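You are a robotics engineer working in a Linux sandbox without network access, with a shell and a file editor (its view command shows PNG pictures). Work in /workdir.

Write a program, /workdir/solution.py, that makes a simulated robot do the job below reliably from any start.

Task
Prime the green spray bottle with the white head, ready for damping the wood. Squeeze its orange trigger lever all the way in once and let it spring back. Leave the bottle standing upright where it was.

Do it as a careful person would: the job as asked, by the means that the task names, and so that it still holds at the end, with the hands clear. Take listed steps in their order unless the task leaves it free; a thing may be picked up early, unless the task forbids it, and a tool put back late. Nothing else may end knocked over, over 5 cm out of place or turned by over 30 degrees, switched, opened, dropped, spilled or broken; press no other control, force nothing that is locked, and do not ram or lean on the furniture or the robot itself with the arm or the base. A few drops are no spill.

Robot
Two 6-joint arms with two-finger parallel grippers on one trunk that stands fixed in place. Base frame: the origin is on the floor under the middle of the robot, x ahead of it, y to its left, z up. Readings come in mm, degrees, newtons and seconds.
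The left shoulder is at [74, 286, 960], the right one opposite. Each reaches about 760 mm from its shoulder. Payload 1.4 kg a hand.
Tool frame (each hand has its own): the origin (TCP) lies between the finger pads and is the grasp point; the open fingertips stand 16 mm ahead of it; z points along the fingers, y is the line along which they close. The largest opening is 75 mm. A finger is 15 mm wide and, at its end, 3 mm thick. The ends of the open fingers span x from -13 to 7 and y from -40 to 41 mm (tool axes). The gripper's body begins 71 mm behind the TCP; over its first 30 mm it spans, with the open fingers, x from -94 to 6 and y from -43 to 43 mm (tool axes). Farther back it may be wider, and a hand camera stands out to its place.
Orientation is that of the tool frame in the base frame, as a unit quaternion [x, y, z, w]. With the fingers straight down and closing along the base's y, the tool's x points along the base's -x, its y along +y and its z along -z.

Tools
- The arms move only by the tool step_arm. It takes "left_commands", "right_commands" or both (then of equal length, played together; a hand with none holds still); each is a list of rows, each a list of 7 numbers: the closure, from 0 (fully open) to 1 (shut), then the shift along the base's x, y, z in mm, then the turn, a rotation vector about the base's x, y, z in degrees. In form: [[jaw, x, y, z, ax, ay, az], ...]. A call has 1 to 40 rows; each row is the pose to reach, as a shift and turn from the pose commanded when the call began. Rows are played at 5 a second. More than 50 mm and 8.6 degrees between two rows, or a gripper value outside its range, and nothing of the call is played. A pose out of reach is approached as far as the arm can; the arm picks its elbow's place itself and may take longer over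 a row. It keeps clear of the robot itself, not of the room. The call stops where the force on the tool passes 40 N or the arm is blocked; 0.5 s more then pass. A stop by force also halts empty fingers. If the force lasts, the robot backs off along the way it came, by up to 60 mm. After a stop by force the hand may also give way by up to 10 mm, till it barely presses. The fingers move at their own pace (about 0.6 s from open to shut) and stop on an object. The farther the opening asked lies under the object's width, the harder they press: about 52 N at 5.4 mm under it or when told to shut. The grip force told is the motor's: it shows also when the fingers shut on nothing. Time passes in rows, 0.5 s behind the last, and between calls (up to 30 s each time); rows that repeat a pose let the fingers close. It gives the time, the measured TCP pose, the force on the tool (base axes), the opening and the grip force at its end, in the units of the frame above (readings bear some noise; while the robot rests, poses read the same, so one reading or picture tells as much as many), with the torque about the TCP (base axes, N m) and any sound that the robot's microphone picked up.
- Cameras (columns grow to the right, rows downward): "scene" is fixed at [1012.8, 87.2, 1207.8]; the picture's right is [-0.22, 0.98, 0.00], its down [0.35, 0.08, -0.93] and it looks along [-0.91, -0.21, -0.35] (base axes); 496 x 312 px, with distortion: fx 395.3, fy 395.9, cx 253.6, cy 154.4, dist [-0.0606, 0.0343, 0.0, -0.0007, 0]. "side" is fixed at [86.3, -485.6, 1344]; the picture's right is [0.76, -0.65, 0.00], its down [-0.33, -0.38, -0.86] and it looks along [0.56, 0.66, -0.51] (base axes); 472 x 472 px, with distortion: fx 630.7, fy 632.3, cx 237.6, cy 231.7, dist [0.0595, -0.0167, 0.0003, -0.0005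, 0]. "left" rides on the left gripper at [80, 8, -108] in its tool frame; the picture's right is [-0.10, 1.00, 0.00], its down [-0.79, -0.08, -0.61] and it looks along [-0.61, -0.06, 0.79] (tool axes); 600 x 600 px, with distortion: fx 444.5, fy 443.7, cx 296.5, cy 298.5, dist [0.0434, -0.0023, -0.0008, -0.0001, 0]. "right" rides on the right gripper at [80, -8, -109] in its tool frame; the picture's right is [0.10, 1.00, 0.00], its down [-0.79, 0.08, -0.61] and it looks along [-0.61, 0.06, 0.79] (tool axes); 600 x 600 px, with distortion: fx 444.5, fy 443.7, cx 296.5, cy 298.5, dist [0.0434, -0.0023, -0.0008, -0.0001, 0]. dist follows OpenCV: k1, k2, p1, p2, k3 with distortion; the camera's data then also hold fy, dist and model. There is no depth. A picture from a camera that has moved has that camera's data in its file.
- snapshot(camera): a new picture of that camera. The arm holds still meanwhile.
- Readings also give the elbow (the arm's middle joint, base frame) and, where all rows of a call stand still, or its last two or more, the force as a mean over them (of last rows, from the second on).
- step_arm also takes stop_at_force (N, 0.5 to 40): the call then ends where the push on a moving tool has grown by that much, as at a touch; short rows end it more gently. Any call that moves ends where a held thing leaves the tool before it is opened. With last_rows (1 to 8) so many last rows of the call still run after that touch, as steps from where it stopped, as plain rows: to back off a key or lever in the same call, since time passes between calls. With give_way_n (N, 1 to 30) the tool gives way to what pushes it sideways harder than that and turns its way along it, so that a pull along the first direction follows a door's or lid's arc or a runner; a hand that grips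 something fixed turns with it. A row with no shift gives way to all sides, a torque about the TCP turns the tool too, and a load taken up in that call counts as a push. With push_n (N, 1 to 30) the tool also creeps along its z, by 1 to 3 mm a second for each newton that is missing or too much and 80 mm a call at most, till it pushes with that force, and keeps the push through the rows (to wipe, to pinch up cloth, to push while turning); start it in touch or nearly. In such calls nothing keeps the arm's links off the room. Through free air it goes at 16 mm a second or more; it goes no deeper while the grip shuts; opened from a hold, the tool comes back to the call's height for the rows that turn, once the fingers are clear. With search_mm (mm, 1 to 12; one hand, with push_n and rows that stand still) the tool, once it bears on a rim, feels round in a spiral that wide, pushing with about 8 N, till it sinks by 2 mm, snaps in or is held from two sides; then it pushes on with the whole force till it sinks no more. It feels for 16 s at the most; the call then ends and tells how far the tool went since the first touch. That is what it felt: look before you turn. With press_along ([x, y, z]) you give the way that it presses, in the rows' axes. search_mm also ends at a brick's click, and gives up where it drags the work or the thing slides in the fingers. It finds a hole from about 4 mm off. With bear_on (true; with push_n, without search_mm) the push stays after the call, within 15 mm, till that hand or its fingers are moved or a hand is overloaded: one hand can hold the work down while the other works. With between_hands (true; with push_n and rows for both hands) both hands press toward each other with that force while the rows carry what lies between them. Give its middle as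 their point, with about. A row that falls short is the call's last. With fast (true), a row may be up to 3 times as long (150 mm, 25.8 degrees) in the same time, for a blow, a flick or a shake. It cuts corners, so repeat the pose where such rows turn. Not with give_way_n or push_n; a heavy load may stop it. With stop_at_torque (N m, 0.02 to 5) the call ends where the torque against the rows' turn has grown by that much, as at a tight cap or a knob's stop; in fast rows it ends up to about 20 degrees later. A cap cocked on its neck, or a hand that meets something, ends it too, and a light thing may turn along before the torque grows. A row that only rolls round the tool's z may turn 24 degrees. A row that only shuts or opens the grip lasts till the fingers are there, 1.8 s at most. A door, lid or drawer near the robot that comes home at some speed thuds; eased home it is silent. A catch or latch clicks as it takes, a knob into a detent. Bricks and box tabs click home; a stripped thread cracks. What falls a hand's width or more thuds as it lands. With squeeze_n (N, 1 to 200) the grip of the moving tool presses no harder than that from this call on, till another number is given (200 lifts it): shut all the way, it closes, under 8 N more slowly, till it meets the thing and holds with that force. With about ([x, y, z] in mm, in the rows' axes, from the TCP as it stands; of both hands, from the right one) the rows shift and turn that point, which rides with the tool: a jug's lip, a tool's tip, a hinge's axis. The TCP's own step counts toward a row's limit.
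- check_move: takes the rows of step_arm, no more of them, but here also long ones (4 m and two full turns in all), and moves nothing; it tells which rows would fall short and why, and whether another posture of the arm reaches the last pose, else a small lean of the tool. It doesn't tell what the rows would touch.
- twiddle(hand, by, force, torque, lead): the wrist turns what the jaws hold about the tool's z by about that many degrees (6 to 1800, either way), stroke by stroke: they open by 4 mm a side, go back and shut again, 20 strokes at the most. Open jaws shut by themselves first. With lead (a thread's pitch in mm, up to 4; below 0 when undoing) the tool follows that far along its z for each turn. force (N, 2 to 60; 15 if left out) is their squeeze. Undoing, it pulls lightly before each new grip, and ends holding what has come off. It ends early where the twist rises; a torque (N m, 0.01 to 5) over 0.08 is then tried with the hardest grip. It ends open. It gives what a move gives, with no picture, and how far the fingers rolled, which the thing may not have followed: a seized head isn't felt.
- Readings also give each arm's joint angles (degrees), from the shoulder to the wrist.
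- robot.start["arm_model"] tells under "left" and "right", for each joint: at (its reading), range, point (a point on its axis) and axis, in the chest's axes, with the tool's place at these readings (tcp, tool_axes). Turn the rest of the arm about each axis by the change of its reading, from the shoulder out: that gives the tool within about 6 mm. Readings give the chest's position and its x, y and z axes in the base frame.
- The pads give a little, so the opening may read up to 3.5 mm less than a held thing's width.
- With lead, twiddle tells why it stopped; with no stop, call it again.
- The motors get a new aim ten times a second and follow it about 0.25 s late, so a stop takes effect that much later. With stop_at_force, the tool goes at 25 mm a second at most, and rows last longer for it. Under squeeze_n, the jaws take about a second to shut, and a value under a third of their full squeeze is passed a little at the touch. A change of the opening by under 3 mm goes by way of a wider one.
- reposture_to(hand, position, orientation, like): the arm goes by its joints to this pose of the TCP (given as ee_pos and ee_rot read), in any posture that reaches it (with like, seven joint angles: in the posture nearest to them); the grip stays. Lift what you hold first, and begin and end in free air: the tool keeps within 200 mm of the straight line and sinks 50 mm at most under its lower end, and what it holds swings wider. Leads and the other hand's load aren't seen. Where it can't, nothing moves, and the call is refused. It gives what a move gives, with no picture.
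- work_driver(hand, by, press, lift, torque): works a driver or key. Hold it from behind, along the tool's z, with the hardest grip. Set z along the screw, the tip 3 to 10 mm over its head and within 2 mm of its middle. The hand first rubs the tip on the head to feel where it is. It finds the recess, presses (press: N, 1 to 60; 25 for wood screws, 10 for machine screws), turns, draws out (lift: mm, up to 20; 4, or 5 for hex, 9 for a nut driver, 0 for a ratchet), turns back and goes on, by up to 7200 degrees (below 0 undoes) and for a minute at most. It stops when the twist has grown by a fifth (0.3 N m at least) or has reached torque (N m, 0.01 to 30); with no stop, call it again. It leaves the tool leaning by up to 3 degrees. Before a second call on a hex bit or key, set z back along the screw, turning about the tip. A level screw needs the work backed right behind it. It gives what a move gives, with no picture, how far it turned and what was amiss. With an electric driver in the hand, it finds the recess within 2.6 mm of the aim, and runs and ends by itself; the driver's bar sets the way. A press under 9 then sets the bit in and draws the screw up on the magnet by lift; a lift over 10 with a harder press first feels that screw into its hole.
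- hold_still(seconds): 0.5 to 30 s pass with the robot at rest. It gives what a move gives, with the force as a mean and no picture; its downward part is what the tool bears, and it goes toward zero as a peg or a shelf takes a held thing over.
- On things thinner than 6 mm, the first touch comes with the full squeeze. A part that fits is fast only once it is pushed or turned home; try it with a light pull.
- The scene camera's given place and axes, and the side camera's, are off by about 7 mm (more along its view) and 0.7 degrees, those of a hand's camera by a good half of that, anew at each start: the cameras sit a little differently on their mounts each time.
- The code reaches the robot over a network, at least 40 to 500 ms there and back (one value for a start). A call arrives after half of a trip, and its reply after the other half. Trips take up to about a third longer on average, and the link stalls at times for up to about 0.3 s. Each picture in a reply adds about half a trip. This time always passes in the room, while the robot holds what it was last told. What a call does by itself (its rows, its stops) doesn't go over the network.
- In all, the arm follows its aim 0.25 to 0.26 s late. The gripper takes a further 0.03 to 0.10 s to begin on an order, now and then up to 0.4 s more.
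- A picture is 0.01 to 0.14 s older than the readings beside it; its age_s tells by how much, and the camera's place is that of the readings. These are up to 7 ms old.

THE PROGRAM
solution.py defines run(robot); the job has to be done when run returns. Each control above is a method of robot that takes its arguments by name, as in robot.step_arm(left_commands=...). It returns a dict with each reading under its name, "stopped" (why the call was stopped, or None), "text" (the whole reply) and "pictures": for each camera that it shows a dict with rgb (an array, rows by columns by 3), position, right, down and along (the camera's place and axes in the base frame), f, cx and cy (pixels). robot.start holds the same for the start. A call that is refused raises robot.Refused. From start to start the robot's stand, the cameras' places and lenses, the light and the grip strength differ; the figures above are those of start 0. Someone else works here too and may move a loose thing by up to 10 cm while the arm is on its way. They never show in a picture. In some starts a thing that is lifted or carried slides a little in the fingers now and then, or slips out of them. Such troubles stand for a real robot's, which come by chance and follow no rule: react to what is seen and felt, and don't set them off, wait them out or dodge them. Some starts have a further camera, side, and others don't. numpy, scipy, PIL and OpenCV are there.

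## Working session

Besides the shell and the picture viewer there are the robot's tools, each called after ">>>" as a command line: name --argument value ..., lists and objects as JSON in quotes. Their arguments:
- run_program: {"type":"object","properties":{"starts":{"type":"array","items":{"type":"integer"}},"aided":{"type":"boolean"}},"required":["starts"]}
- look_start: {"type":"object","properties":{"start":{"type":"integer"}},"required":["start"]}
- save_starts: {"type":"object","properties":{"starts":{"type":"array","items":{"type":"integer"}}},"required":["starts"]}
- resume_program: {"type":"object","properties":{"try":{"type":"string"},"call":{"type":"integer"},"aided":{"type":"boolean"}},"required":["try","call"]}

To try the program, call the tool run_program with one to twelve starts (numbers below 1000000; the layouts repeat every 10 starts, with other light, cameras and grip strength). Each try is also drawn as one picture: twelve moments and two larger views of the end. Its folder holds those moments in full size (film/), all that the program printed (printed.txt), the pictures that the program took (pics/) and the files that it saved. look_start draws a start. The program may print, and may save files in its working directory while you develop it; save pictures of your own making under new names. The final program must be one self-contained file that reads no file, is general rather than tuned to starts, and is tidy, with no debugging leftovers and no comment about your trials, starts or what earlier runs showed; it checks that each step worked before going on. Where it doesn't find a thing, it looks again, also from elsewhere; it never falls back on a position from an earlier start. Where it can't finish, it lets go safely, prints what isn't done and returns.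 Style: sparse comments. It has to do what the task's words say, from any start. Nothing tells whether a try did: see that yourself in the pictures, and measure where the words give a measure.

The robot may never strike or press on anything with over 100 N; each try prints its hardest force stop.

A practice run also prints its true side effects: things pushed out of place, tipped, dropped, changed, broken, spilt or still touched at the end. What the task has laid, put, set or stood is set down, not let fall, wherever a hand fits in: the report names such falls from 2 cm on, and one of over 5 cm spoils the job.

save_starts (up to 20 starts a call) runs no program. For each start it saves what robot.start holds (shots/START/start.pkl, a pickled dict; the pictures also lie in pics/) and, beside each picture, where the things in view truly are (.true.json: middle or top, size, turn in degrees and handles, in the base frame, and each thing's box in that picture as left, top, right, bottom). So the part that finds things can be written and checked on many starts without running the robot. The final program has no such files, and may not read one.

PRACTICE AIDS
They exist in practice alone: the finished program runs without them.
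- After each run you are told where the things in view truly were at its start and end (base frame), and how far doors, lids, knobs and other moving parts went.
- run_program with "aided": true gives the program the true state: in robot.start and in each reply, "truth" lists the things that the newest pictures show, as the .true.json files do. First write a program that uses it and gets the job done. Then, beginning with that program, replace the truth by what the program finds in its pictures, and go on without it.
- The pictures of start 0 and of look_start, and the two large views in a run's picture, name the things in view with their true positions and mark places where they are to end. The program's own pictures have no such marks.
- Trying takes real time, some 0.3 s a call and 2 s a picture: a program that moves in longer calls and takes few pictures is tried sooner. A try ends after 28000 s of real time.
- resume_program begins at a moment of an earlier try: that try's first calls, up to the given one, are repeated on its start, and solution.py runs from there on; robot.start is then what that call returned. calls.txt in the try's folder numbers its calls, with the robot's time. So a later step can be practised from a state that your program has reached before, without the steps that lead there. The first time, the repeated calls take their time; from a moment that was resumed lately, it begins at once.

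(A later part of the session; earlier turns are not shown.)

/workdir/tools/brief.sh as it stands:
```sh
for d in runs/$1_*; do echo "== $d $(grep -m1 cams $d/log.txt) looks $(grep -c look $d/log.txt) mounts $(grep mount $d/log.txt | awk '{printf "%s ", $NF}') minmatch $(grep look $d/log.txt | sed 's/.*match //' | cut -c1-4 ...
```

>>> run_program --starts '[30,31,32,33,34,35,36,37,38,39]'

```text
start 30: the program ran to its end; ended at 64 s after 30 calls; force stops 0; side effects: none; picture: runs/020_start30/film.png
truly, at the start (base frame, mm): water spray bottle trigger middle [565.0, -61.0, 980.0], turned to -0.0 degrees (shut 0.0, open 20.0); water spray bottle middle [565.0, -92.0, 912.0], turned -90.0 degrees
truly, at the end (base frame, mm): water spray bottle trigger middle [565.0, -57.0, 980.0], turned to -0.0 degrees (shut 0.0, open 20.0); water spray bottle middle [565.0, -87.0, 912.0], turned -90.0 degrees; right long clamp screw handle middle [806.0, -177.0, 852.0], turned to -0.0 degrees (shut -3024.0, open 1080.0); left long clamp screw handle middle [801.0, 132.0, 852.0], turned to 0.0 degrees (shut -3888.0, open 216.0)
truly, parts that move: water spray bottle trigger turns from 0 (shut) to 20 (open) degrees: -0 at the start, -0 to 20 on the way, -0 at the end; right long clamp screw handle turns from -3024 (shut) to 1080 (open) degrees: -0 at the start, -0 to -0 on the way, -0 at the end; left long clamp screw handle turns from -3888 (shut) to 216 (open) degrees: 0 at the start, 0 to 0 on the way, 0 at the end; right long clamp clutch tab turns from 0 (shut) to 9 (open) degrees: -0 at the start, -0 to -0 on the way, -0 at the end; right long clamp sliding jaw slides from 68 (shut) to 1000 (open) mm: 871.4 at the start, 871.4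 to 871.4 on the way, 871.4 at the end; left long clamp clutch tab turns from 0 (shut) to 9 (open) degrees: -0 at the start, -0 to -0 on the way, -0 at the end; left long clamp sliding jaw slides from 68 (shut) to 1000 (open) mm: 876.5 at the start, 876.5 to 876.5 on the way, 876.5 at the end; left long clamp swivel pad slides from -27 (shut) to 2 (open) mm: 0 at the start, 0 to 0 on the way, 0 at the end
Done: the trigger went all the way in once and sprang back; the bottle stands.

start 31: the program ran to its end; ended at 59 s after 26 calls; force stops 0; side effects: none; picture: runs/020_start31/film.png
truly, at the start (base frame, mm): water spray bottle trigger middle [665.0, -11.0, 980.0], turned to -0.0 degrees (shut 0.0, open 20.0); water spray bottle middle [665.0, -42.0, 912.0], turned -90.0 degrees
truly, at the end (base frame, mm): water spray bottle trigger middle [663.0, -6.0, 980.0], turned to -0.0 degrees (shut 0.0, open 20.0); water spray bottle middle [664.0, -37.0, 912.0], turned -89.0 degrees; right long clamp screw handle middle [906.0, -127.0, 852.0], turned to -0.0 degrees (shut -3024.0, open 1080.0); left long clamp screw handle middle [901.0, 182.0, 852.0], turned to 0.0 degrees (shut -3888.0, open 216.0)
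truly, parts that move: water spray bottle trigger turns from 0 (shut) to 20 (open) degrees: -0 at the start, -0 to 20 on the way, -0 at the end; right long clamp screw handle turns from -3024 (shut) to 1080 (open) degrees: -0 at the start, -0 to -0 on the way, -0 at the end; left long clamp screw handle turns from -3888 (shut) to 216 (open) degrees: 0 at the start, 0 to 0 on the way, 0 at the end; right long clamp clutch tab turns from 0 (shut) to 9 (open) degrees: -0 at the start, -0 to -0 on the way, -0 at the end; right long clamp sliding jaw slides from 68 (shut) to 1000 (open) mm: 871.4 at the start, 871.4 to 871.4 on the way, 871.4 at the end; right long clamp swivel pad slides from -21 (shut) to 8 (open) mm: -0 at the start, -0 to -0 on the way, -0 at the end; left long clamp sliding jaw slides from 68 (shut) to 1000 (open) mm: 876.5 at the start, 876.5 to 876.5 on the way, 876.5 at the end; left long clamp swivel pad slides from -27 (shut) to 2 (open) mm: 0 at the start, 0 to 0 on the way, 0 at the end
Done: the trigger went all the way in once and sprang back; the bottle stands.

start 32: the program ran to its end; ended at 68 s after 26 calls; force stops 0; side effects: none; picture: runs/020_start32/film.png
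truly, at the start (base frame, mm): water spray bottle trigger middle [565.0, -11.0, 980.0], turned to -0.0 degrees (shut 0.0, open 20.0); water spray bottle middle [565.0, -42.0, 912.0], turned -90.0 degrees
truly, at the end (base frame, mm): water spray bottle trigger middle [566.0, -6.0, 980.0], turned to -0.0 degrees (shut 0.0, open 20.0); water spray bottle middle [566.0, -37.0, 912.0], turned -90.0 degrees; right long clamp screw handle middle [806.0, -127.0, 852.0], turned to -0.0 degrees (shut -3024.0, open 1080.0); left long clamp screw handle middle [801.0, 182.0, 852.0], turned to 0.0 degrees (shut -3888.0, open 216.0)
truly, parts that move: water spray bottle trigger turns from 0 (shut) to 20 (open) degrees: -0 at the start, -0 to 20 on the way, -0 at the end; right long clamp screw handle turns from -3024 (shut) to 1080 (open) degrees: -0 at the start, -0 to -0 on the way, -0 at the end; left long clamp screw handle turns from -3888 (shut) to 216 (open) degrees: 0 at the start, 0 to 0 on the way, 0 at the end; right long clamp clutch tab turns from 0 (shut) to 9 (open) degrees: -0 at the start, -0 to -0 on the way, -0 at the end; right long clamp sliding jaw slides from 68 (shut) to 1000 (open) mm: 871.4 at the start, 871.4 to 871.4 on the way, 871.4 at the end; left long clamp clutch tab turns from 0 (shut) to 9 (open) degrees: -0 at the start, -0 to -0 on the way, -0 at the end; left long clamp sliding jaw slides from 68 (shut) to 1000 (open) mm: 876.5 at the start, 876.5 to 876.5 on the way, 876.5 at the end; left long clamp swivel pad slides from -27 (shut) to 2 (open) mm: 0 at the start, 0 to 0 on the way, 0 at the end
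Done: the trigger went all the way in once and sprang back; the bottle stands.

start 33: the program ran to its end; ended at 53 s after 21 calls; force stops 0; side effects: none; picture: runs/020_start33/film.png
truly, at the start (base frame, mm): water spray bottle trigger middle [565.0, -61.0, 980.0], turned to -0.0 degrees (shut 0.0, open 20.0); water spray bottle middle [565.0, -92.0, 912.0], turned -90.0 degrees
truly, at the end (base frame, mm): water spray bottle trigger middle [564.0, -54.0, 980.0], turned to -0.0 degrees (shut 0.0, open 20.0); water spray bottle middle [565.0, -85.0, 912.0], turned -89.0 degrees; right long clamp screw handle middle [806.0, -177.0, 852.0], turned to -0.0 degrees (shut -3024.0, open 1080.0)
truly, parts that move: water spray bottle trigger turns from 0 (shut) to 20 (open) degrees: -0 at the start, -0 to 20 on the way, -0 at the end; right long clamp screw handle turns from -3024 (shut) to 1080 (open) degrees: -0 at the start, -0 to -0 on the way, -0 at the end; left long clamp screw handle turns from -3888 (shut) to 216 (open) degrees: 0 at the start, 0 to 0 on the way, 0 at the end; right long clamp clutch tab turns from 0 (shut) to 9 (open) degrees: -0 at the start, -0 to -0 on the way, -0 at the end; right long clamp sliding jaw slides from 68 (shut) to 1000 (open) mm: 871.4 at the start, 871.4 to 871.4 on the way, 871.4 at the end; left long clamp sliding jaw slides from 68 (shut) to 1000 (open) mm: 876.5 at the start, 876.5 to 876.5 on the way, 876.5 at the end
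Done: the trigger went all the way in once and sprang back; the bottle stands.

start 34: the program ran to its end; ended at 52 s after 23 calls; force stops 0; side effects: none; picture: runs/020_start34/film.png
truly, at the start (base frame, mm): water spray bottle trigger middle [665.0, -11.0, 980.0], turned to -0.0 degrees (shut 0.0, open 20.0); water spray bottle middle [665.0, -42.0, 912.0], turned -90.0 degrees
truly, at the end (base frame, mm): water spray bottle trigger middle [664.0, -6.0, 980.0], turned to -0.0 degrees (shut 0.0, open 20.0); water spray bottle middle [665.0, -37.0, 912.0], turned -89.0 degrees; right long clamp screw handle middle [906.0, -127.0, 852.0], turned to -0.0 degrees (shut -3024.0, open 1080.0)
truly, parts that move: water spray bottle trigger turns from 0 (shut) to 20 (open) degrees: -0 at the start, -0 to 20 on the way, -0 at the end; right long clamp screw handle turns from -3024 (shut) to 1080 (open) degrees: -0 at the start, -0 to -0 on the way, -0 at the end; left long clamp screw handle turns from -3888 (shut) to 216 (open) degrees: 0 at the start, 0 to 0 on the way, 0 at the end; right long clamp clutch tab turns from 0 (shut) to 9 (open) degrees: -0 at the start, -0 to -0 on the way, -0 at the end; right long clamp sliding jaw slides from 68 (shut) to 1000 (open) mm: 871.4 at the start, 871.4 to 871.4 on the way, 871.4 at the end; right long clamp swivel pad slides from -21 (shut) to 8 (open) mm: -0 at the start, -0 to -0 on the way, -0 at the end; near cross clamp sliding jaw slides from 68 (shut) to 1000 (open) mm: 458.2 at the start, 458.2 to 458.2 on the way, 458.2 at the end
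Done: the trigger went all the way in once and sprang back; the bottle stands.

start 35: the program ran to its end; ended at 44 s after 21 calls; force stops 0; side effects: none; picture: runs/020_start35/film.png
truly, at the start (base frame, mm): water spray bottle trigger middle [565.0, -11.0, 980.0], turned to -0.0 degrees (shut 0.0, open 20.0); water spray bottle middle [565.0, -42.0, 912.0], turned -90.0 degrees
truly, at the end (base frame, mm): water spray bottle trigger middle [565.0, -10.0, 980.0], turned to -0.0 degrees (shut 0.0, open 20.0); water spray bottle middle [565.0, -41.0, 912.0], turned -90.0 degrees; right long clamp screw handle middle [806.0, -127.0, 852.0], turned to -0.0 degrees (shut -3024.0, open 1080.0); left long clamp screw handle middle [801.0, 182.0, 852.0], turned to 0.0 degrees (shut -3888.0, open 216.0)
truly, parts that move: water spray bottle trigger turns from 0 (shut) to 20 (open) degrees: -0 at the start, -0 to 20 on the way, -0 at the end; right long clamp screw handle turns from -3024 (shut) to 1080 (open) degrees: -0 at the start, -0 to -0 on the way, -0 at the end; left long clamp screw handle turns from -3888 (shut) to 216 (open) degrees: 0 at the start, 0 to 0 on the way, 0 at the end; right long clamp clutch tab turns from 0 (shut) to 9 (open) degrees: -0 at the start, -0 to -0 on the way, -0 at the end; right long clamp sliding jaw slides from 68 (shut) to 1000 (open) mm: 871.4 at the start, 871.4 to 871.4 on the way, 871.4 at the end; right long clamp swivel pad slides from -21 (shut) to 8 (open) mm: -0 at the start, -0 to -0 on the way, -0 at the end; left long clamp sliding jaw slides from 68 (shut) to 1000 (open) mm: 876.5 at the start, 876.5 to 876.5 on the way, 876.5 at the end; left long clamp swivel pad slides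 from -27 (shut) to 2 (open) mm: 0 at the start, 0 to 0 on the way, 0 at the end
Done: the trigger went all the way in once and sprang back; the bottle stands.

start 36: the program ran to its end; ended at 43 s after 21 calls; force stops 0; side effects: none; picture: runs/020_start36/film.png
truly, at the start (base frame, mm): water spray bottle trigger middle [565.0, -61.0, 980.0], turned to -0.0 degrees (shut 0.0, open 20.0); water spray bottle middle [565.0, -92.0, 912.0], turned -90.0 degrees
truly, at the end (base frame, mm): water spray bottle trigger middle [565.0, -60.0, 980.0], turned to -0.0 degrees (shut 0.0, open 20.0); water spray bottle middle [565.0, -90.0, 912.0], turned -90.0 degrees
truly, parts that move: water spray bottle trigger turns from 0 (shut) to 20 (open) degrees: -0 at the start, -0 to 20 on the way, -0 at the end; right long clamp screw handle turns from -3024 (shut) to 1080 (open) degrees: -0 at the start, -0 to -0 on the way, -0 at the end; left long clamp screw handle turns from -3888 (shut) to 216 (open) degrees: 0 at the start, 0 to 0 on the way, 0 at the end; right long clamp clutch tab turns from 0 (shut) to 9 (open) degrees: -0 at the start, -0 to -0 on the way, -0 at the end; right long clamp sliding jaw slides from 68 (shut) to 1000 (open) mm: 871.4 at the start, 871.4 to 871.4 on the way, 871.4 at the end
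Done: the trigger went all the way in once and sprang back; the bottle stands.

start 37: the program ran to its end; ended at 45 s after 21 calls; force stops 0; side effects: none; picture: runs/020_start37/film.png
truly, at the start (base frame, mm): water spray bottle trigger middle [665.0, -11.0, 980.0], turned to -0.0 degrees (shut 0.0, open 20.0); water spray bottle middle [665.0, -42.0, 912.0], turned -90.0 degrees
truly, at the end (base frame, mm): water spray bottle trigger middle [665.0, -8.0, 980.0], turned to -0.0 degrees (shut 0.0, open 20.0); water spray bottle middle [665.0, -39.0, 912.0], turned -90.0 degrees; left long clamp screw handle middle [901.0, 182.0, 852.0], turned to 0.0 degrees (shut -3888.0, open 216.0)
truly, parts that move: water spray bottle trigger turns from 0 (shut) to 20 (open) degrees: -0 at the start, -0 to 20 on the way, -0 at the end; right long clamp screw handle turns from -3024 (shut) to 1080 (open) degrees: -0 at the start, -0 to -0 on the way, -0 at the end; left long clamp screw handle turns from -3888 (shut) to 216 (open) degrees: 0 at the start, 0 to 0 on the way, 0 at the end; right long clamp clutch tab turns from 0 (shut) to 9 (open) degrees: -0 at the start, -0 to -0 on the way, -0 at the end; left long clamp clutch tab turns from 0 (shut) to 9 (open) degrees: -0 at the start, -0 to -0 on the way, -0 at the end; left long clamp sliding jaw slides from 68 (shut) to 1000 (open) mm: 876.5 at the start, 876.5 to 876.5 on the way, 876.5 at the end; left long clamp swivel pad slides from -27 (shut) to 2 (open) mm: 0 at the start, 0 to 0 on the way, 0 at the end
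Done: the trigger went all the way in once and sprang back; the bottle stands.

start 38: the program ran to its end; ended at 48 s after 21 calls; force stops 0; side effects: none; picture: runs/020_start38/film.png
truly, at the start (base frame, mm): water spray bottle trigger middle [565.0, -11.0, 980.0], turned to -0.0 degrees (shut 0.0, open 20.0); water spray bottle middle [565.0, -42.0, 912.0], turned -90.0 degrees
truly, at the end (base frame, mm): water spray bottle trigger middle [565.0, -8.0, 980.0], turned to -0.0 degrees (shut 0.0, open 20.0); water spray bottle middle [565.0, -38.0, 912.0], turned -90.0 degrees; right long clamp screw handle middle [806.0, -127.0, 852.0], turned to -0.0 degrees (shut -3024.0, open 1080.0); left long clamp screw handle middle [801.0, 182.0, 852.0], turned to 0.0 degrees (shut -3888.0, open 216.0)
truly, parts that move: water spray bottle trigger turns from 0 (shut) to 20 (open) degrees: -0 at the start, -0 to 20 on the way, -0 at the end; right long clamp screw handle turns from -3024 (shut) to 1080 (open) degrees: -0 at the start, -0 to -0 on the way, -0 at the end; left long clamp screw handle turns from -3888 (shut) to 216 (open) degrees: 0 at the start, 0 to 0 on the way, 0 at the end; right long clamp clutch tab turns from 0 (shut) to 9 (open) degrees: -0 at the start, -0 to -0 on the way, -0 at the end; right long clamp sliding jaw slides from 68 (shut) to 1000 (open) mm: 871.4 at the start, 871.4 to 871.4 on the way, 871.4 at the end; left long clamp clutch tab turns from 0 (shut) to 9 (open) degrees: -0 at the start, -0 to -0 on the way, -0 at the end; right long clamp swivel pad slides from -21 (shut) to 8 (open) mm: -0 at the start, -0 to -0 on the way, -0 at the end; left long clamp sliding jaw slides from 68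 (shut) to 1000 (open) mm: 876.5 at the start, 876.5 to 876.5 on the way, 876.5 at the end
Done: the trigger went all the way in once and sprang back; the bottle stands.

start 39: the program ran to its end; ended at 53 s after 23 calls; force stops 0; side effects: none; picture: runs/020_start39/film.png
truly, at the start (base frame, mm): water spray bottle trigger middle [665.0, -11.0, 980.0], turned to -0.0 degrees (shut 0.0, open 20.0); water spray bottle middle [665.0, -42.0, 912.0], turned -90.0 degrees
truly, at the end (base frame, mm): water spray bottle trigger middle [666.0, -10.0, 980.0], turned to -0.0 degrees (shut 0.0, open 20.0); water spray bottle middle [665.0, -40.0, 912.0], turned -90.0 degrees; right long clamp screw handle middle [906.0, -127.0, 852.0], turned to -0.0 degrees (shut -3024.0, open 1080.0)
truly, parts that move: water spray bottle trigger turns from 0 (shut) to 20 (open) degrees: -0 at the start, -0 to 20 on the way, -0 at the end; right long clamp screw handle turns from -3024 (shut) to 1080 (open) degrees: -0 at the start, -0 to -0 on the way, -0 at the end; left long clamp screw handle turns from -3888 (shut) to 216 (open) degrees: 0 at the start, 0 to 0 on the way, 0 at the end; right long clamp clutch tab turns from 0 (shut) to 9 (open) degrees: -0 at the start, -0 to -0 on the way, -0 at the end
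Done: the trigger went all the way in once and sprang back; the bottle stands.
```

```bash
cd /workdir && sh tools/brief.sh 020
```

```text
== runs/020_start30 cams ['scene', 'right', 'left', 'side'] looks 8 mounts 1.1 0.4  minmatch 0.68
survey [ 562.3 -125.8  965.3] [86.   0.8 -1.9]
look gap 0.3 up -0.2 side 0.1 edge -0.5 askew [-0.3  0.1 -0.7] match 0.68 [ 580.4 -10
   jaws [580.9 -90.  932.3] 50.3 20.6 None
lever 20.8 lever -0.2 
== runs/020_start31 cams ['scene', 'right', 'left', 'side'] looks 8 mounts 1.5 1.8  minmatch 0.69
survey [663.9 -29.1 952. ] [89.2  1.   2.1]
look gap -0.1 up 0.3 side -0.1 edge 0.3 askew [ 0.4 -0.1  0.3] match 0.74 [664.5 -51.
   jaws [663.8 -40.2 954.2] 51.2 25.5 None
lever 21.3 lever -0.0 
== runs/020_start32 cams ['scene', 'right', 'left', 'side'] looks 8 mounts 0.8 0.5  minmatch 0.68
survey [556.3 -45.1 959.4] [85.6  0.7  1.1]
look gap -1.5 up -0.0 side 0.3 edge 1.3 askew [ 0.2 -0.1 -1. ] match 0.76 [573.1 -48.
   jaws [575.1 -37.6 939.9] 51.2 28.7 None
lever 21.0 lever -0.3 
== runs/020_start33 cams ['scene', 'right', 'left', 'side'] looks 7 mounts 1.5  minmatch 0.72
survey [573.7 -99.7 974.8] [89.9  0.2 -0.2]
look gap 1.2 up 1.0 side 0.4 edge -0.0 askew [-0.1  0.1 -0.7] match 0.76 [ 563.3 -100
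   jaws [562.  -88.6 954.6] 51.3 23.3 None
lever 21.1 lever -0.3 
== runs/020_start34 cams ['scene', 'right', 'left', 'side'] looks 8 mounts 0.2  minmatch 0.66
survey [665.3 -47.5 976.6] [88.9  0.3  0. ]
look gap 0.1 up -0.1 side 0.3 edge -0.2 askew [-0.9 -0.1  0. ] match 0.84 [671.9 -50.
   jaws [671.6 -39.7 944.4] 50.9 26.9 None
lever 20.6 lever -0.2 
== runs/020_start35 cams ['scene', 'right', 'left', 'side'] looks 7 mounts 0.6  minmatch 0.63
survey [581.4 -56.2 972.8] [89.9 -0.   0.7]
look gap 1.7 up 2.8 side 1.2 edge 1.3 askew [ 0.5 -0.4 -1.3] match 0.64 [554.4 -49.8 
   jaws [552.1 -36.1 970.9] 52.1 25.1 None
lever 21.2 lever 0.2 
== runs/020_start36 cams ['scene', 'right', 'left', 'side'] looks 7 mounts 1.5  minmatch 0.65
survey [ 565.6 -104.6  973.5] [91.8 -0.   0.5]
look gap 2.1 up 2.8 side 0.5 edge 1.0 askew [ 0.3 -0.2  0. ] match 0.65 [ 556.3 -101.
   jaws [553.3 -87.4 966.1] 51.8 28.4 None
lever 21.7 lever 0.3 
== runs/020_start37 cams ['scene', 'right', 'left', 'side'] looks 7 mounts 1.6  minmatch 0.66
survey [668.7 -59.2 979. ] [90.8  0.3  0.2]
look gap 0.9 up 1.1 side -0.0 edge 0.3 askew [-0.1 -0.1  0.2] match 0.76 [653.  -49.5
   jaws [652.5 -36.6 967.8] 51.6 27.3 None
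lever 21.3 lever -0.2 
== runs/020_start38 cams ['scene', 'right', 'left', 'side'] looks 7 mounts 1.6  minmatch 0.59
survey [570.3 -55.2 976.3] [90.6 -0.   0.8]
look gap 2.0 up 1.3 side -0.4 edge -0.4 askew [-0.  -0.5  0.5] match 0.81 [558.4 -50.
   jaws [556.7 -36.7 958.8] 51.5 27.4 None
lever 21.6 lever 0.0 
== runs/020_start39 cams ['scene', 'right', 'left', 'side'] looks 8 mounts 2.2  minmatch 0.69
survey [666.1 -50.5 972.5] [89.6 -0.1  0.6]
look gap -0.9 up -0.5 side 0.5 edge 0.3 askew [ 0.2 -0.2 -0.8] match 0.76 [670.4 -49.
   jaws [671.6 -36.5 945. ] 51.3 24.3 None
lever 21.1 lever -0.1 
```

```bash
cd /workdir && cat tools/part1.py tools/part2.py > solution.py && wc -l solution.py && cat -n tools/part1.py
```

```text
666 solution.py
     1	"""Prime the spray bottle: pinch its trigger against its neck once, then let go.
     2	
     3	A shape model of the bottle is fitted to the pictures. The fixed cameras give its rough place;
     4	the hand's camera, calibrated on the fingertips, steers the level hand around neck and trigger.
     5	Units are mm and degrees.
     6	"""
     7	from collections import namedtuple
     8	
     9	import cv2
    10	import numpy as np
    11	from scipy.ndimage import map_coordinates
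    12	from scipy.optimize import least_squares
    13	from scipy.spatial.transform import Rotation
    14	
    15	GREEN, ORANGE, WHITE = 1, 2, 3
    16	UP = np.array([0.0, 0.0, 1.0])
    17	
    18	# Bottle frame: origin in the middle of the foot, x toward the nozzle, z up.
    19	BODY = [  # height, half length, half width, superellipse exponent
    20	    (1, 33.6, 20.9, 2.45), (8, 40.9, 26.6, 2.45), (75, 40.5, 27.1, 2.45), (87, 38.7, 25.9, 2.4),
    21	    (97, 34.9, 22.6, 2.25), (107, 29.9, 21.3, 2.1), (117, 24.8, 19.4, 2.15), (125, 20.6, 17.3, 2.25),
    22	    (131, 17.5, 16.7, 2.3), (136, 15.1, 16.2, 2.25), (141, 13.7, 14.0, 2.15), (148, 13.4, 13.7, 2),
    23	    (166, 13.3, 13.3, 2)]
    24	COLLAR = np.array([0.0, 0.0, 176.0])
    25	PIVOT = np.array([36.0, 0.0, 203.0])
    26	FULL_STROKE = 20.0
    27	GLARE_WIDTH = 4.0
    28	# The fingers are wedges. One must pass under the head's tail, the other reach above the trigger's
    29	# knee, below which it would slide off; coming in on a slight slant makes room for both.
    30	PINCH = np.array([14.5, 0.0, 156.0])
    31	PINCH_SLANT = 5.0
    32	PINCH_SHORT = 1.0
    33	
    34	# Tool frame: outline of the open +y finger near its tip, as the hand's camera sees it.
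    35	FINGER = np.array([[4.7, 45.8, -9.4], [4.7, 40.7, 16.5], [4.7, 37.5, 15.9], [-5.4, 37.5, 15.9],
    36	                   [-19.9, 37.5, 0.0]])
    37	OPENING = 75.0
    38	FINGER_SLOPE = 0.85
    39	SQUEEZE_STAGES = [(47, 28), (43, 40), (39, 40)]  # opening asked, force allowed
    40	WIDEST_PINCH = 56.0
    41	STANDOFF = 170.0
    42	JOINT_SLACK = np.array([0.2, 0.5, 0.5, 0.45, 0.25, 0.2])
    43	ATTEMPTS = 4
    44	
    45	Part = namedtuple("Part", "name colour corners rounding")
    46	Outline = namedtuple("Outline", "points pixels normals rounding colour on_lever")
    47	Sighting = namedtuple("Sighting", "pose lever score match")
    48	
    49	
    50	class Setback(Exception):
    51	    """A step did not work."""
    52	
    53	
    54	class Pose:
    55	    def __init__(self, pos, rot):
    56	        self.pos, self.rot = np.array(pos, float), rot
    57	
    58	    def apply(self, points):
    59	        return self.rot.apply(points) + self.pos
    60	
    61	    def inverse(self):
    62	        return Pose(-self.rot.inv().apply(self.pos), self.rot.inv())
    63	
    64	    def __mul__(self, other):
    65	        return Pose(self.apply(other.pos), self.rot * other.rot)
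    66	
    67	    def nudged(self, shift, turn, about):
    68	        """Shifted, and turned about one of its own points."""
    69	        rot = Rotation.from_rotvec(turn, degrees=True) * self.rot
    70	        return Pose(self.apply(about) + shift - rot.apply(about), rot)
    71	
    72	
    73	def turn_between(start, end):
    74	    return (end * start.inv()).as_rotvec(degrees=True)
    75	
    76	
    77	def about_y(angle):
    78	    return Rotation.from_euler("y", angle, degrees=True)
    79	
    80	
    81	def about_z(angle):
    82	    return Rotation.from_euler("z", angle, degrees=True)
    83	
    84	
    85	def ramp(value, zero, one):
    86	    return np.clip((value - zero) / (one - zero), 0, 1)
    87	
    88	
    89	def sample(image, pixels, order=1):
    90	    return map_coordinates(image, [pixels[..., 1], pixels[..., 0]], order=order, mode="nearest")
    91	
    92	
    93	def grid(reach, step):
    94	    line = np.arange(-reach, reach + step / 2, step)
    95	    return np.stack(np.meshgrid(line, line), -1).reshape(-1, 2)
    96	
    97	
    98	# ---------------------------------------------------------------- the bottle's shape
    99	
   100	def ring(z, a, b, exponent=2):
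   101	    angle = np.linspace(0, 2 * np.pi, 32, endpoint=False)
   102	    unit = np.c_[np.cos(angle), np.sin(angle)]
   103	    return np.c_[np.sign(unit) * abs(unit) ** (2 / exponent) * [a, b], np.full(len(angle), z)]
   104	
   105	
   106	def slab(profile, half_width):
   107	    return np.array([[x, y, z] for x, z in profile for y in (-half_width, half_width)], float)
   108	
   109	
   110	PARTS = [Part("body", GREEN, np.r_[ring(*a), ring(*b)], 0) for a, b in zip(BODY, BODY[1:])] + [
   111	    Part("collar", ORANGE, np.r_[ring(166.1, 16.4, 16.4), ring(183.2, 16.4, 16.4)], 0),
   112	    Part("stem", ORANGE, np.r_[ring(183.2, 10.7, 10.7), ring(196, 10.7, 10.7)], 0),
   113	    Part("lever", ORANGE, slab([(32.1, 201), (39.4, 202.5), (45.6, 176.2), (39.7, 179.5)], 5.5), 1),
   114	    Part("lever", ORANGE, slab([(39.7, 179.5), (45.6, 176.2), (42.4, 159.4), (38.7, 158.9)], 5.5), 1),
   115	    Part("nozzle", ORANGE, slab([(43, 209.6), (56.5, 209.6), (56.5, 221.9), (43, 221.9)], 6.8), 1),
   116	    Part("head", WHITE, slab([(-17, 198), (10, 199), (41, 209), (41, 222), (-20, 221), (-28, 213)], 10), 3),
   117	    Part("head", WHITE, slab([(-17, 198), (-28, 213), (-35.5, 190), (-33, 187)], 10), 3),
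   118	]
   119	
   120	
   121	def pull_lever(points, angle):
   122	    return about_y(angle).apply(points - PIVOT) + PIVOT
   123	
   124	
   125	def back_to_front(eye):
   126	    def rank(part):
   127	        if part.name in ("head", "nozzle"):
   128	            return 0 if eye[2] < 198 else 4, (part.name == "nozzle") * (eye[0] - 44)
   129	        if part.name == "lever":
   130	            return 3 if eye[0] > 25 else 1, 0
   131	        return 2, -abs(part.corners[:, 2].mean() - eye[2])
   132	    return sorted(PARTS, key=rank)
   133	
   134	
   135	# ---------------------------------------------------------------- seeing
   136	
   137	def camera_pose(picture):
   138	    axes = np.array([picture["right"], picture["down"], picture["along"]], float)
   139	    return Pose(picture["position"], Rotation.from_matrix(axes.T))
   140	
   141	
   142	class View:
   143	    """One picture with its camera and its maps of green and orange."""
   144	
   145	    def __init__(self, picture, camera=None, tool=None, opening=OPENING):
   146	        self.camera = camera or camera_pose(picture)
   147	        self.tool, self.opening = tool, opening
   148	        self.focal = np.array([picture["f"], picture.get("fy", picture["f"])], float)
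   149	        self.centre = np.array([picture["cx"], picture["cy"]], float)
   150	        self.dist = np.zeros(5) if picture.get("dist") is None else np.array(picture["dist"], float)
   151	        image = cv2.GaussianBlur(np.asarray(picture["rgb"], np.float32), (0, 0), 0.7)
   152	        greys = image[::4, ::4].reshape(-1, 3)
   153	        greys = greys[(greys.min(1) > 30) & (greys.max(1) < 240)]
   154	        if len(greys):
   155	            image /= np.median(greys / greys.mean(1, keepdims=True), 0)
   156	        self.image = image
   157	        hue, sat, val = cv2.split(cv2.cvtColor(image / 255, cv2.COLOR_RGB2HSV))
   158	        self.green = ramp(hue, 75, 95) * ramp(hue, 170, 155) * ramp(sat, 0.1, 0.45) * ramp(val, 0.03, 0.08)
   159	        self.orange = ramp(hue, 10, 18) * ramp(hue, 58, 48) * ramp(sat, 0.12, 0.62) * ramp(val, 0.08, 0.16)
   160	
   161	    def project(self, points, camera=None):
   162	        local = (camera or self.camera).inverse().apply(points)
   163	        depth = np.maximum(local[:, 2], 1)
   164	        x, y = local[:, 0] / depth, local[:, 1] / depth
   165	        k1, k2, p1, p2, k3 = self.dist
   166	        r2 = np.minimum(x * x + y * y, 1.5)
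   167	        gain = 1 + r2 * (k1 + r2 * (k2 + r2 * k3))
   168	        bent = np.c_[x * gain + 2 * p1 * x * y + p2 * (r2 + 2 * x * x),
   169	                     y * gain + 2 * p2 * x * y + p1 * (r2 + 2 * y * y)]
   170	        return bent * self.focal + self.centre, depth
   171	
   172	    def point_at(self, pixel, depth):
   173	        flat = (np.array([[pixel]], float) - self.centre) / self.focal
   174	        return self.camera.apply(np.r_[cv2.undistortPoints(flat, np.eye(3), self.dist)[0, 0], 1] * depth)
   175	
   176	    def tint(self, colour, pixels):
   177	        """How much the pixels (one outline point per first index) look like their point's colour."""
   178	        result = np.empty(pixels.shape[:-1])
   179	        for wanted, image in ((GREEN, self.green), (ORANGE, self.orange)):
   180	            result[colour == wanted] = sample(image, pixels[colour == wanted])
   181	        return result
   182	
   183	    def behind_fingers(self, points):
   184	        if self.tool is None:
   185	            return np.zeros(len(points), bool)
   186	        to_tool = self.tool.inverse()
   187	        eye, points = to_tool.apply(self.camera.pos), to_tool.apply(points)
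   188	        sideways = points[:, 1] - eye[1]
   189	        share = (np.copysign(self.opening / 2, sideways) - eye[1]) / (sideways + 1e-9)
   190	        x, _, z = (eye + share[:, None] * (points - eye)).T
   191	        return (share < 0.95) & (z < 18) & (x < 20) & (x > -8 - 0.9 * (16 - z))
   192	
   193	
   194	def outline(view, pose, lever=0.0):
   195	    """Points along the visible rims of the green and orange parts."""
   196	    parts = back_to_front(pose.inverse().apply(view.camera.pos))
   197	    layers = np.full(view.green.shape, len(parts), np.uint8)
   198	    pieces = []
   199	    for layer, part in enumerate(parts):
   200	        corners = pull_lever(part.corners, lever) if part.name == "lever" else part.corners
   201	        pixels, depth = view.project(pose.apply(corners))
   202	        hull = cv2.convexHull(pixels.astype(np.float32), returnPoints=False)[:, 0]
   203	        px_per_mm = view.focal[0] / max(depth.mean(), 50)
   204	        rounding = part.rounding * px_per_mm
   205	        polygon = np.round(np.clip(pixels[hull], -5000, 5000) * 16).astype(np.int32)
   206	        cv2.fillConvexPoly(layers, polygon, layer, shift=4)
   207	        if rounding > 0.7:
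   208	            cv2.polylines(layers, [polygon], True, layer, round(2 * rounding - 0.5), shift=4)
   209	        if part.colour == WHITE:
   210	            continue
   211	        after = np.roll(hull, -1)
   212	        sides = pixels[after] - pixels[hull]
   213	        lengths = np.linalg.norm(sides, axis=1) + 1e-9
   214	        run = np.r_[0, np.cumsum(lengths)]
   215	        spacing = max(2.5, (2.5 if part.colour == GREEN else 1) * px_per_mm, run[-1] / 400)
   216	        marks = np.arange(spacing / 2, run[-1], spacing)
   217	        side = np.searchsorted(run, marks) - 1
   218	        share = ((marks - run[side]) / lengths[side])[:, None]
   219	        spots = pixels[hull[side]] + share * sides[side]
   220	        normals = sides[side][:, ::-1] * [1, -1] / lengths[side, None]
   221	        normals *= np.sign(((spots - pixels[hull].mean(0)) * normals).sum(1))[:, None]
   222	        points = (1 - share) * part.corners[hull[side]] + share * part.corners[after[side]]
   223	        same = [np.full(len(side), value) for value in (rounding, part.colour, part.name == "lever", layer)]
   224	        pieces.append((points, spots + rounding * normals, normals, *same))
   225	    *fields, own = map(np.concatenate, zip(*pieces))
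   226	    rim = Outline(*fields)
   227	    names = np.array([part.name for part in parts] + [""])
   228	    colours = np.array([part.colour for part in parts] + [0])
   229	    inner = sample(layers, rim.pixels - 1.5 * rim.normals, 0)
   230	    outer = sample(layers, rim.pixels + 2.5 * rim.normals, 0)
   231	    keep = (outer == len(parts)) | (outer < own) & (colours[outer] != rim.colour) & (rim.colour == ORANGE)
   232	    keep &= (names[inner] == names[own]) & ((colours[outer] != WHITE) | (abs(rim.points[:, 2] - 200) > 5))
   233	    keep &= ((rim.pixels > 3) & (rim.pixels < np.array(layers.shape[::-1]) - 4)).all(1)
   234	    keep &= ~view.behind_fingers(pose.apply(posed_points(rim, lever)))
   235	    return Outline(*(field[keep] for field in rim))
   236	
   237	
   238	def posed_points(rim, lever):
   239	    return np.where(rim.on_lever[:, None], pull_lever(rim.points, lever), rim.points)
   240	
   241	
   242	def strongest(profiles, first, last):
   243	    """For each place on the profiles, their largest value from first to last steps farther on."""
   244	    return np.maximum.reduce([np.roll(profiles, -step, 1) for step in range(first, last + 1)])
   245	
   246	
   247	def edge_offsets(view, rim, reach, px_per_mm):
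   248	    """For each outline point: how far outward its part ends, and whether such an edge was found.
   249	
   250	    Glare washes the colour out of a rim, so an edge may lie a little beyond the colour's end.
   251	    """
   252	    glare = max(round(2 * GLARE_WIDTH * px_per_mm), 6)
   253	    margin = glare + 4
   254	    steps = np.arange(-round(2 * reach) - margin, round(2 * reach) + margin + 1) / 2
   255	    pixels = rim.pixels[:, None] + steps[None, :, None] * rim.normals[:, None]
   256	    rgb = np.stack([sample(view.image[..., k], pixels) for k in range(3)], -1)
   257	    tint = view.tint(rim.colour, pixels)
   258	    slope = np.gradient(rgb, 0.5, axis=1)
   259	    contrast = np.linalg.norm(slope, axis=-1)
   260	    sharp = np.maximum(contrast - 0.25 * (np.roll(contrast, 5, 1) + np.roll(contrast, -5, 1)), 0)
   261	    edge = sharp / (sharp + 3) * (contrast >= strongest(contrast, -2, 2))
   262	    inside = np.maximum(strongest(tint, -6, -2), 0.7 * strongest(tint, -glare, -2))
   263	    drop = np.clip(1.5 * (inside - strongest(tint, 4, 6)), 0, 1)
   264	    brighter = slope.sum(-1) > 0
   265	    outdone = brighter * strongest(edge * drop * ~brighter, 2, glare)
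   266	    score = (edge * drop * (1 - outdone))[:, margin:-margin]
   267	    steps, contrast = steps[margin:-margin], contrast[:, margin - 1:1 - margin]
   268	    best = (score * np.exp(-0.5 * (steps / reach) ** 2)).argmax(1)
   269	    rows = np.arange(len(best))
   270	    before, peak, behind = (contrast[rows, best + k] for k in range(3))
   271	    between = np.clip((behind - before) / (4 * np.maximum(2 * peak - before - behind, 1e-6)), -0.25, 0.25)
   272	    return steps[best] + between, score[rows, best] > 0.1
   273	
   274	
   275	def fit(view, guess, turn_doubt, lever=0.0, lever_doubt=0.01):
   276	    """Pull the model's outline onto the picture's edges. The doubts say how far the guess may be off."""
   277	    state = np.zeros(7)
   278	    stiffness = 3 / np.r_[60, 60, 60, turn_doubt, lever_doubt]
   279	    px_per_mm = view.focal[0] / max(view.project(guess.apply(COLLAR[None]))[1][0], 80)
   280	
   281	    def model(x):
   282	        return guess.nudged(x[:3], x[3:6], COLLAR), lever + x[6]
   283	
   284	    for reach in np.maximum(np.array([6, 4.5, 3, 2, 1.5, 1, 1]) * px_per_mm, 3):
   285	        rim = outline(view, *model(state))
   286	        offsets, found = edge_offsets(view, rim, reach, px_per_mm)
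   287	        if found.sum() < 30:
   288	            return None
   289	        rim, offsets = Outline(*(field[found] for field in rim)), offsets[found]
   290	
   291	        def misfit(x):
   292	            pose, angle = model(x)
   293	            pixels = view.project(pose.apply(posed_points(rim, angle)))[0]
   294	            return ((pixels - rim.pixels) * rim.normals).sum(1) + rim.rounding - offsets
   295	
   296	        now = misfit(state)
   297	        slopes = np.stack([(misfit(state + 0.01 * axis) - now) / 0.01 for axis in np.eye(7)], 1)
   298	        step = np.zeros(7)
   299	        for _ in range(5):
   300	            weight = 1 / np.sqrt(1 + ((now + slopes @ step) / (reach / 3)) ** 2)
   301	            step = -np.linalg.lstsq(np.r_[slopes * weight[:, None], np.diag(stiffness)],
   302	                                    np.r_[now * weight, state * stiffness], rcond=None)[0]
   303	        state += step
   304	
   305	    rim = outline(view, *model(state))
   306	    offsets, found = edge_offsets(view, rim, 3, px_per_mm)
   307	    hits = found & (abs(offsets) < max(1.3, 0.6 * px_per_mm))
   308	    groups = [rim.colour == GREEN, rim.colour == ORANGE]
   309	    if view.tool is not None:
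   310	        groups.append(rim.on_lever)
   311	    match = min(hits[group].sum() / max(group.sum(), 10) for group in groups)
   312	    return Sighting(*model(state), hits.sum() - 0.5 * (~hits).sum(), match)
   313	
   314	
   315	def collar_spots(view):
   316	    """The thickest orange patches that border on green, as (pixel, radius)."""
   317	    green = cv2.morphologyEx((view.green > 0.6).astype(np.uint8), cv2.MORPH_OPEN, np.ones((4, 4)))
   318	    to_green = cv2.distanceTransform(1 - green, cv2.DIST_L2, 5)
   319	
   320	    def thickness(bridge):
   321	        disc = cv2.getStructuringElement(cv2.MORPH_ELLIPSE, (bridge, bridge))
   322	        orange = cv2.morphologyEx((view.orange > 0.6).astype(np.uint8), cv2.MORPH_CLOSE, disc)
   323	        radius = cv2.distanceTransform(orange, cv2.DIST_L2, 5)
   324	        return radius * (to_green < 2 * radius + 4)
   325	
   326	    radius = thickness(3)
   327	    for _ in range(3):
   328	        _, size, _, pixel = cv2.minMaxLoc(radius)
   329	        if size < 2.5:
   330	            return
   331	        near = cv2.circle(np.zeros_like(green), pixel, int(2 * size), 1, -1)
   332	        _, whole_size, _, whole_pixel = cv2.minMaxLoc(thickness(int(size) | 1), near)
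   333	        if whole_size > 1.15 * size:  # a streak of glare had split the patch
   334	            yield np.array(whole_pixel, float), whole_size
   335	        yield np.array(pixel, float), size
   336	        cv2.circle(radius, pixel, int(3 * size), 0, -1)
   337	
   338	
   339	def rough_poses(view, pixel, size):
   340	    """Upright poses, the likeliest first, that put the collar near this pixel."""
   341	    depth = view.focal[0] * 10.5 / size
   342	    px_per_mm = view.focal[0] / depth
   343	    shifts = grid(10, 2) * px_per_mm
   344	    results = []
   345	    for heading in range(0, 360, 20):
   346	        pose = Pose(view.point_at(pixel, depth) - COLLAR, about_z(heading))
   347	        rim = Outline(*(field[::2] for field in outline(view, pose)))
   348	        if len(rim.points) < 20:
   349	            continue
   350	        best = []
   351	        for scale in 1.07 ** np.arange(-5, 6):
   352	            spots = (pixel + scale * (rim.pixels - pixel))[:, None] + shifts
   353	            across = (px_per_mm * rim.normals)[:, None]
   354	            deep, inner, outer = (view.tint(rim.colour, spots + mm * across) for mm in (-3.5, -1.5, 1.5))
   355	            score = (np.maximum(deep, inner) - outer - 0.3).sum(0)
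   356	            place = view.point_at(pixel + shifts[score.argmax()], depth / scale)
   357	            best.append((score.max(), Pose(place - COLLAR, pose.rot)))
   358	        results.append(max(best, key=lambda entry: entry[0]))
   359	    return [pose for _, pose in sorted(results, key=lambda entry: -entry[0])]
   360	
   361	
   362	def best_of(sightings):
   363	    sightings = [seen for seen in sightings if seen and seen.match > 0.45]
   364	    return max(sightings, key=lambda seen: seen.score, default=None)
   365	
   366	
   367	def find_bottle(view):
   368	    """The standing bottle, or None."""
   369	    tilt_doubt = 1 if view.tool is None else 4
   370	    best = None
   371	    for pixel, size in collar_spots(view):
   372	        for guess in rough_poses(view, pixel, size)[:4]:
   373	            best = best_of([best, fit(view, guess, [tilt_doubt, tilt_doubt, 40])])
   374	        if best and best.match > 0.6:
   375	            break
   376	    return best
   377	
   378	
   379	def calibrate_mount(views, nominal):
   380	    """The hand camera's pose in the tool frame, from the open fingertips in its pictures."""
   381	    slopes = []
   382	    for view in views:
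   383	        shade = np.log(view.image.mean(2) + 10)
   384	        slopes.append((cv2.Sobel(shade, -1, 1, 0), cv2.Sobel(shade, -1, 0, 1)))
   385	    share = np.linspace(0.02, 0.98, 25)[:, None]
   386	    fingers, seen = [], []
   387	    for corners in (FINGER, FINGER * [1, -1, 1]):
   388	        points = np.concatenate([a + (b - a) * (share if np.linalg.norm(b - a) > 5 else share[4::8])
   389	                                 for a, b in zip(corners, corners[1:])])
   390	        pixels = views[0].project(points, nominal)[0]
   391	        normals = np.gradient(pixels, axis=0)[:, ::-1] * [1, -1]
   392	        normals /= np.linalg.norm(normals, axis=1, keepdims=True)
   393	        shift = np.zeros(2)
   394	        for shifts in (grid(0.1 * views[0].focal[0], 1), grid(1.5, 0.25)):
   395	            spots = pixels + (shift + shifts)[:, None]
   396	            score = sum(np.sqrt(abs(sample(dx, spots) * normals[:, 0] + sample(dy, spots) * normals[:, 1]))
   397	                        for dx, dy in slopes).mean(1)
   398	            shift = shift + shifts[score.argmax()]
   399	        fingers.append(points)
   400	        seen.append(pixels.mean(0) + shift)
   401	
   402	    def misfit(x):
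   403	        camera = nominal.nudged(x[:3], x[3:], np.zeros(3))
   404	        off = [views[0].project(points, camera)[0].mean(0) - spot for points, spot in zip(fingers, seen)]
   405	        return np.r_[np.ravel(off) / 0.5, x[:3] / 3, x[3:] / 1]
   406	
   407	    result = least_squares(misfit, np.zeros(6))
   408	    if result.cost > 20:
   409	        raise Setback("the fingertips are not where the hand's camera should see them")
   410	    return nominal.nudged(result.x[:3], result.x[3:], np.zeros(3))
```

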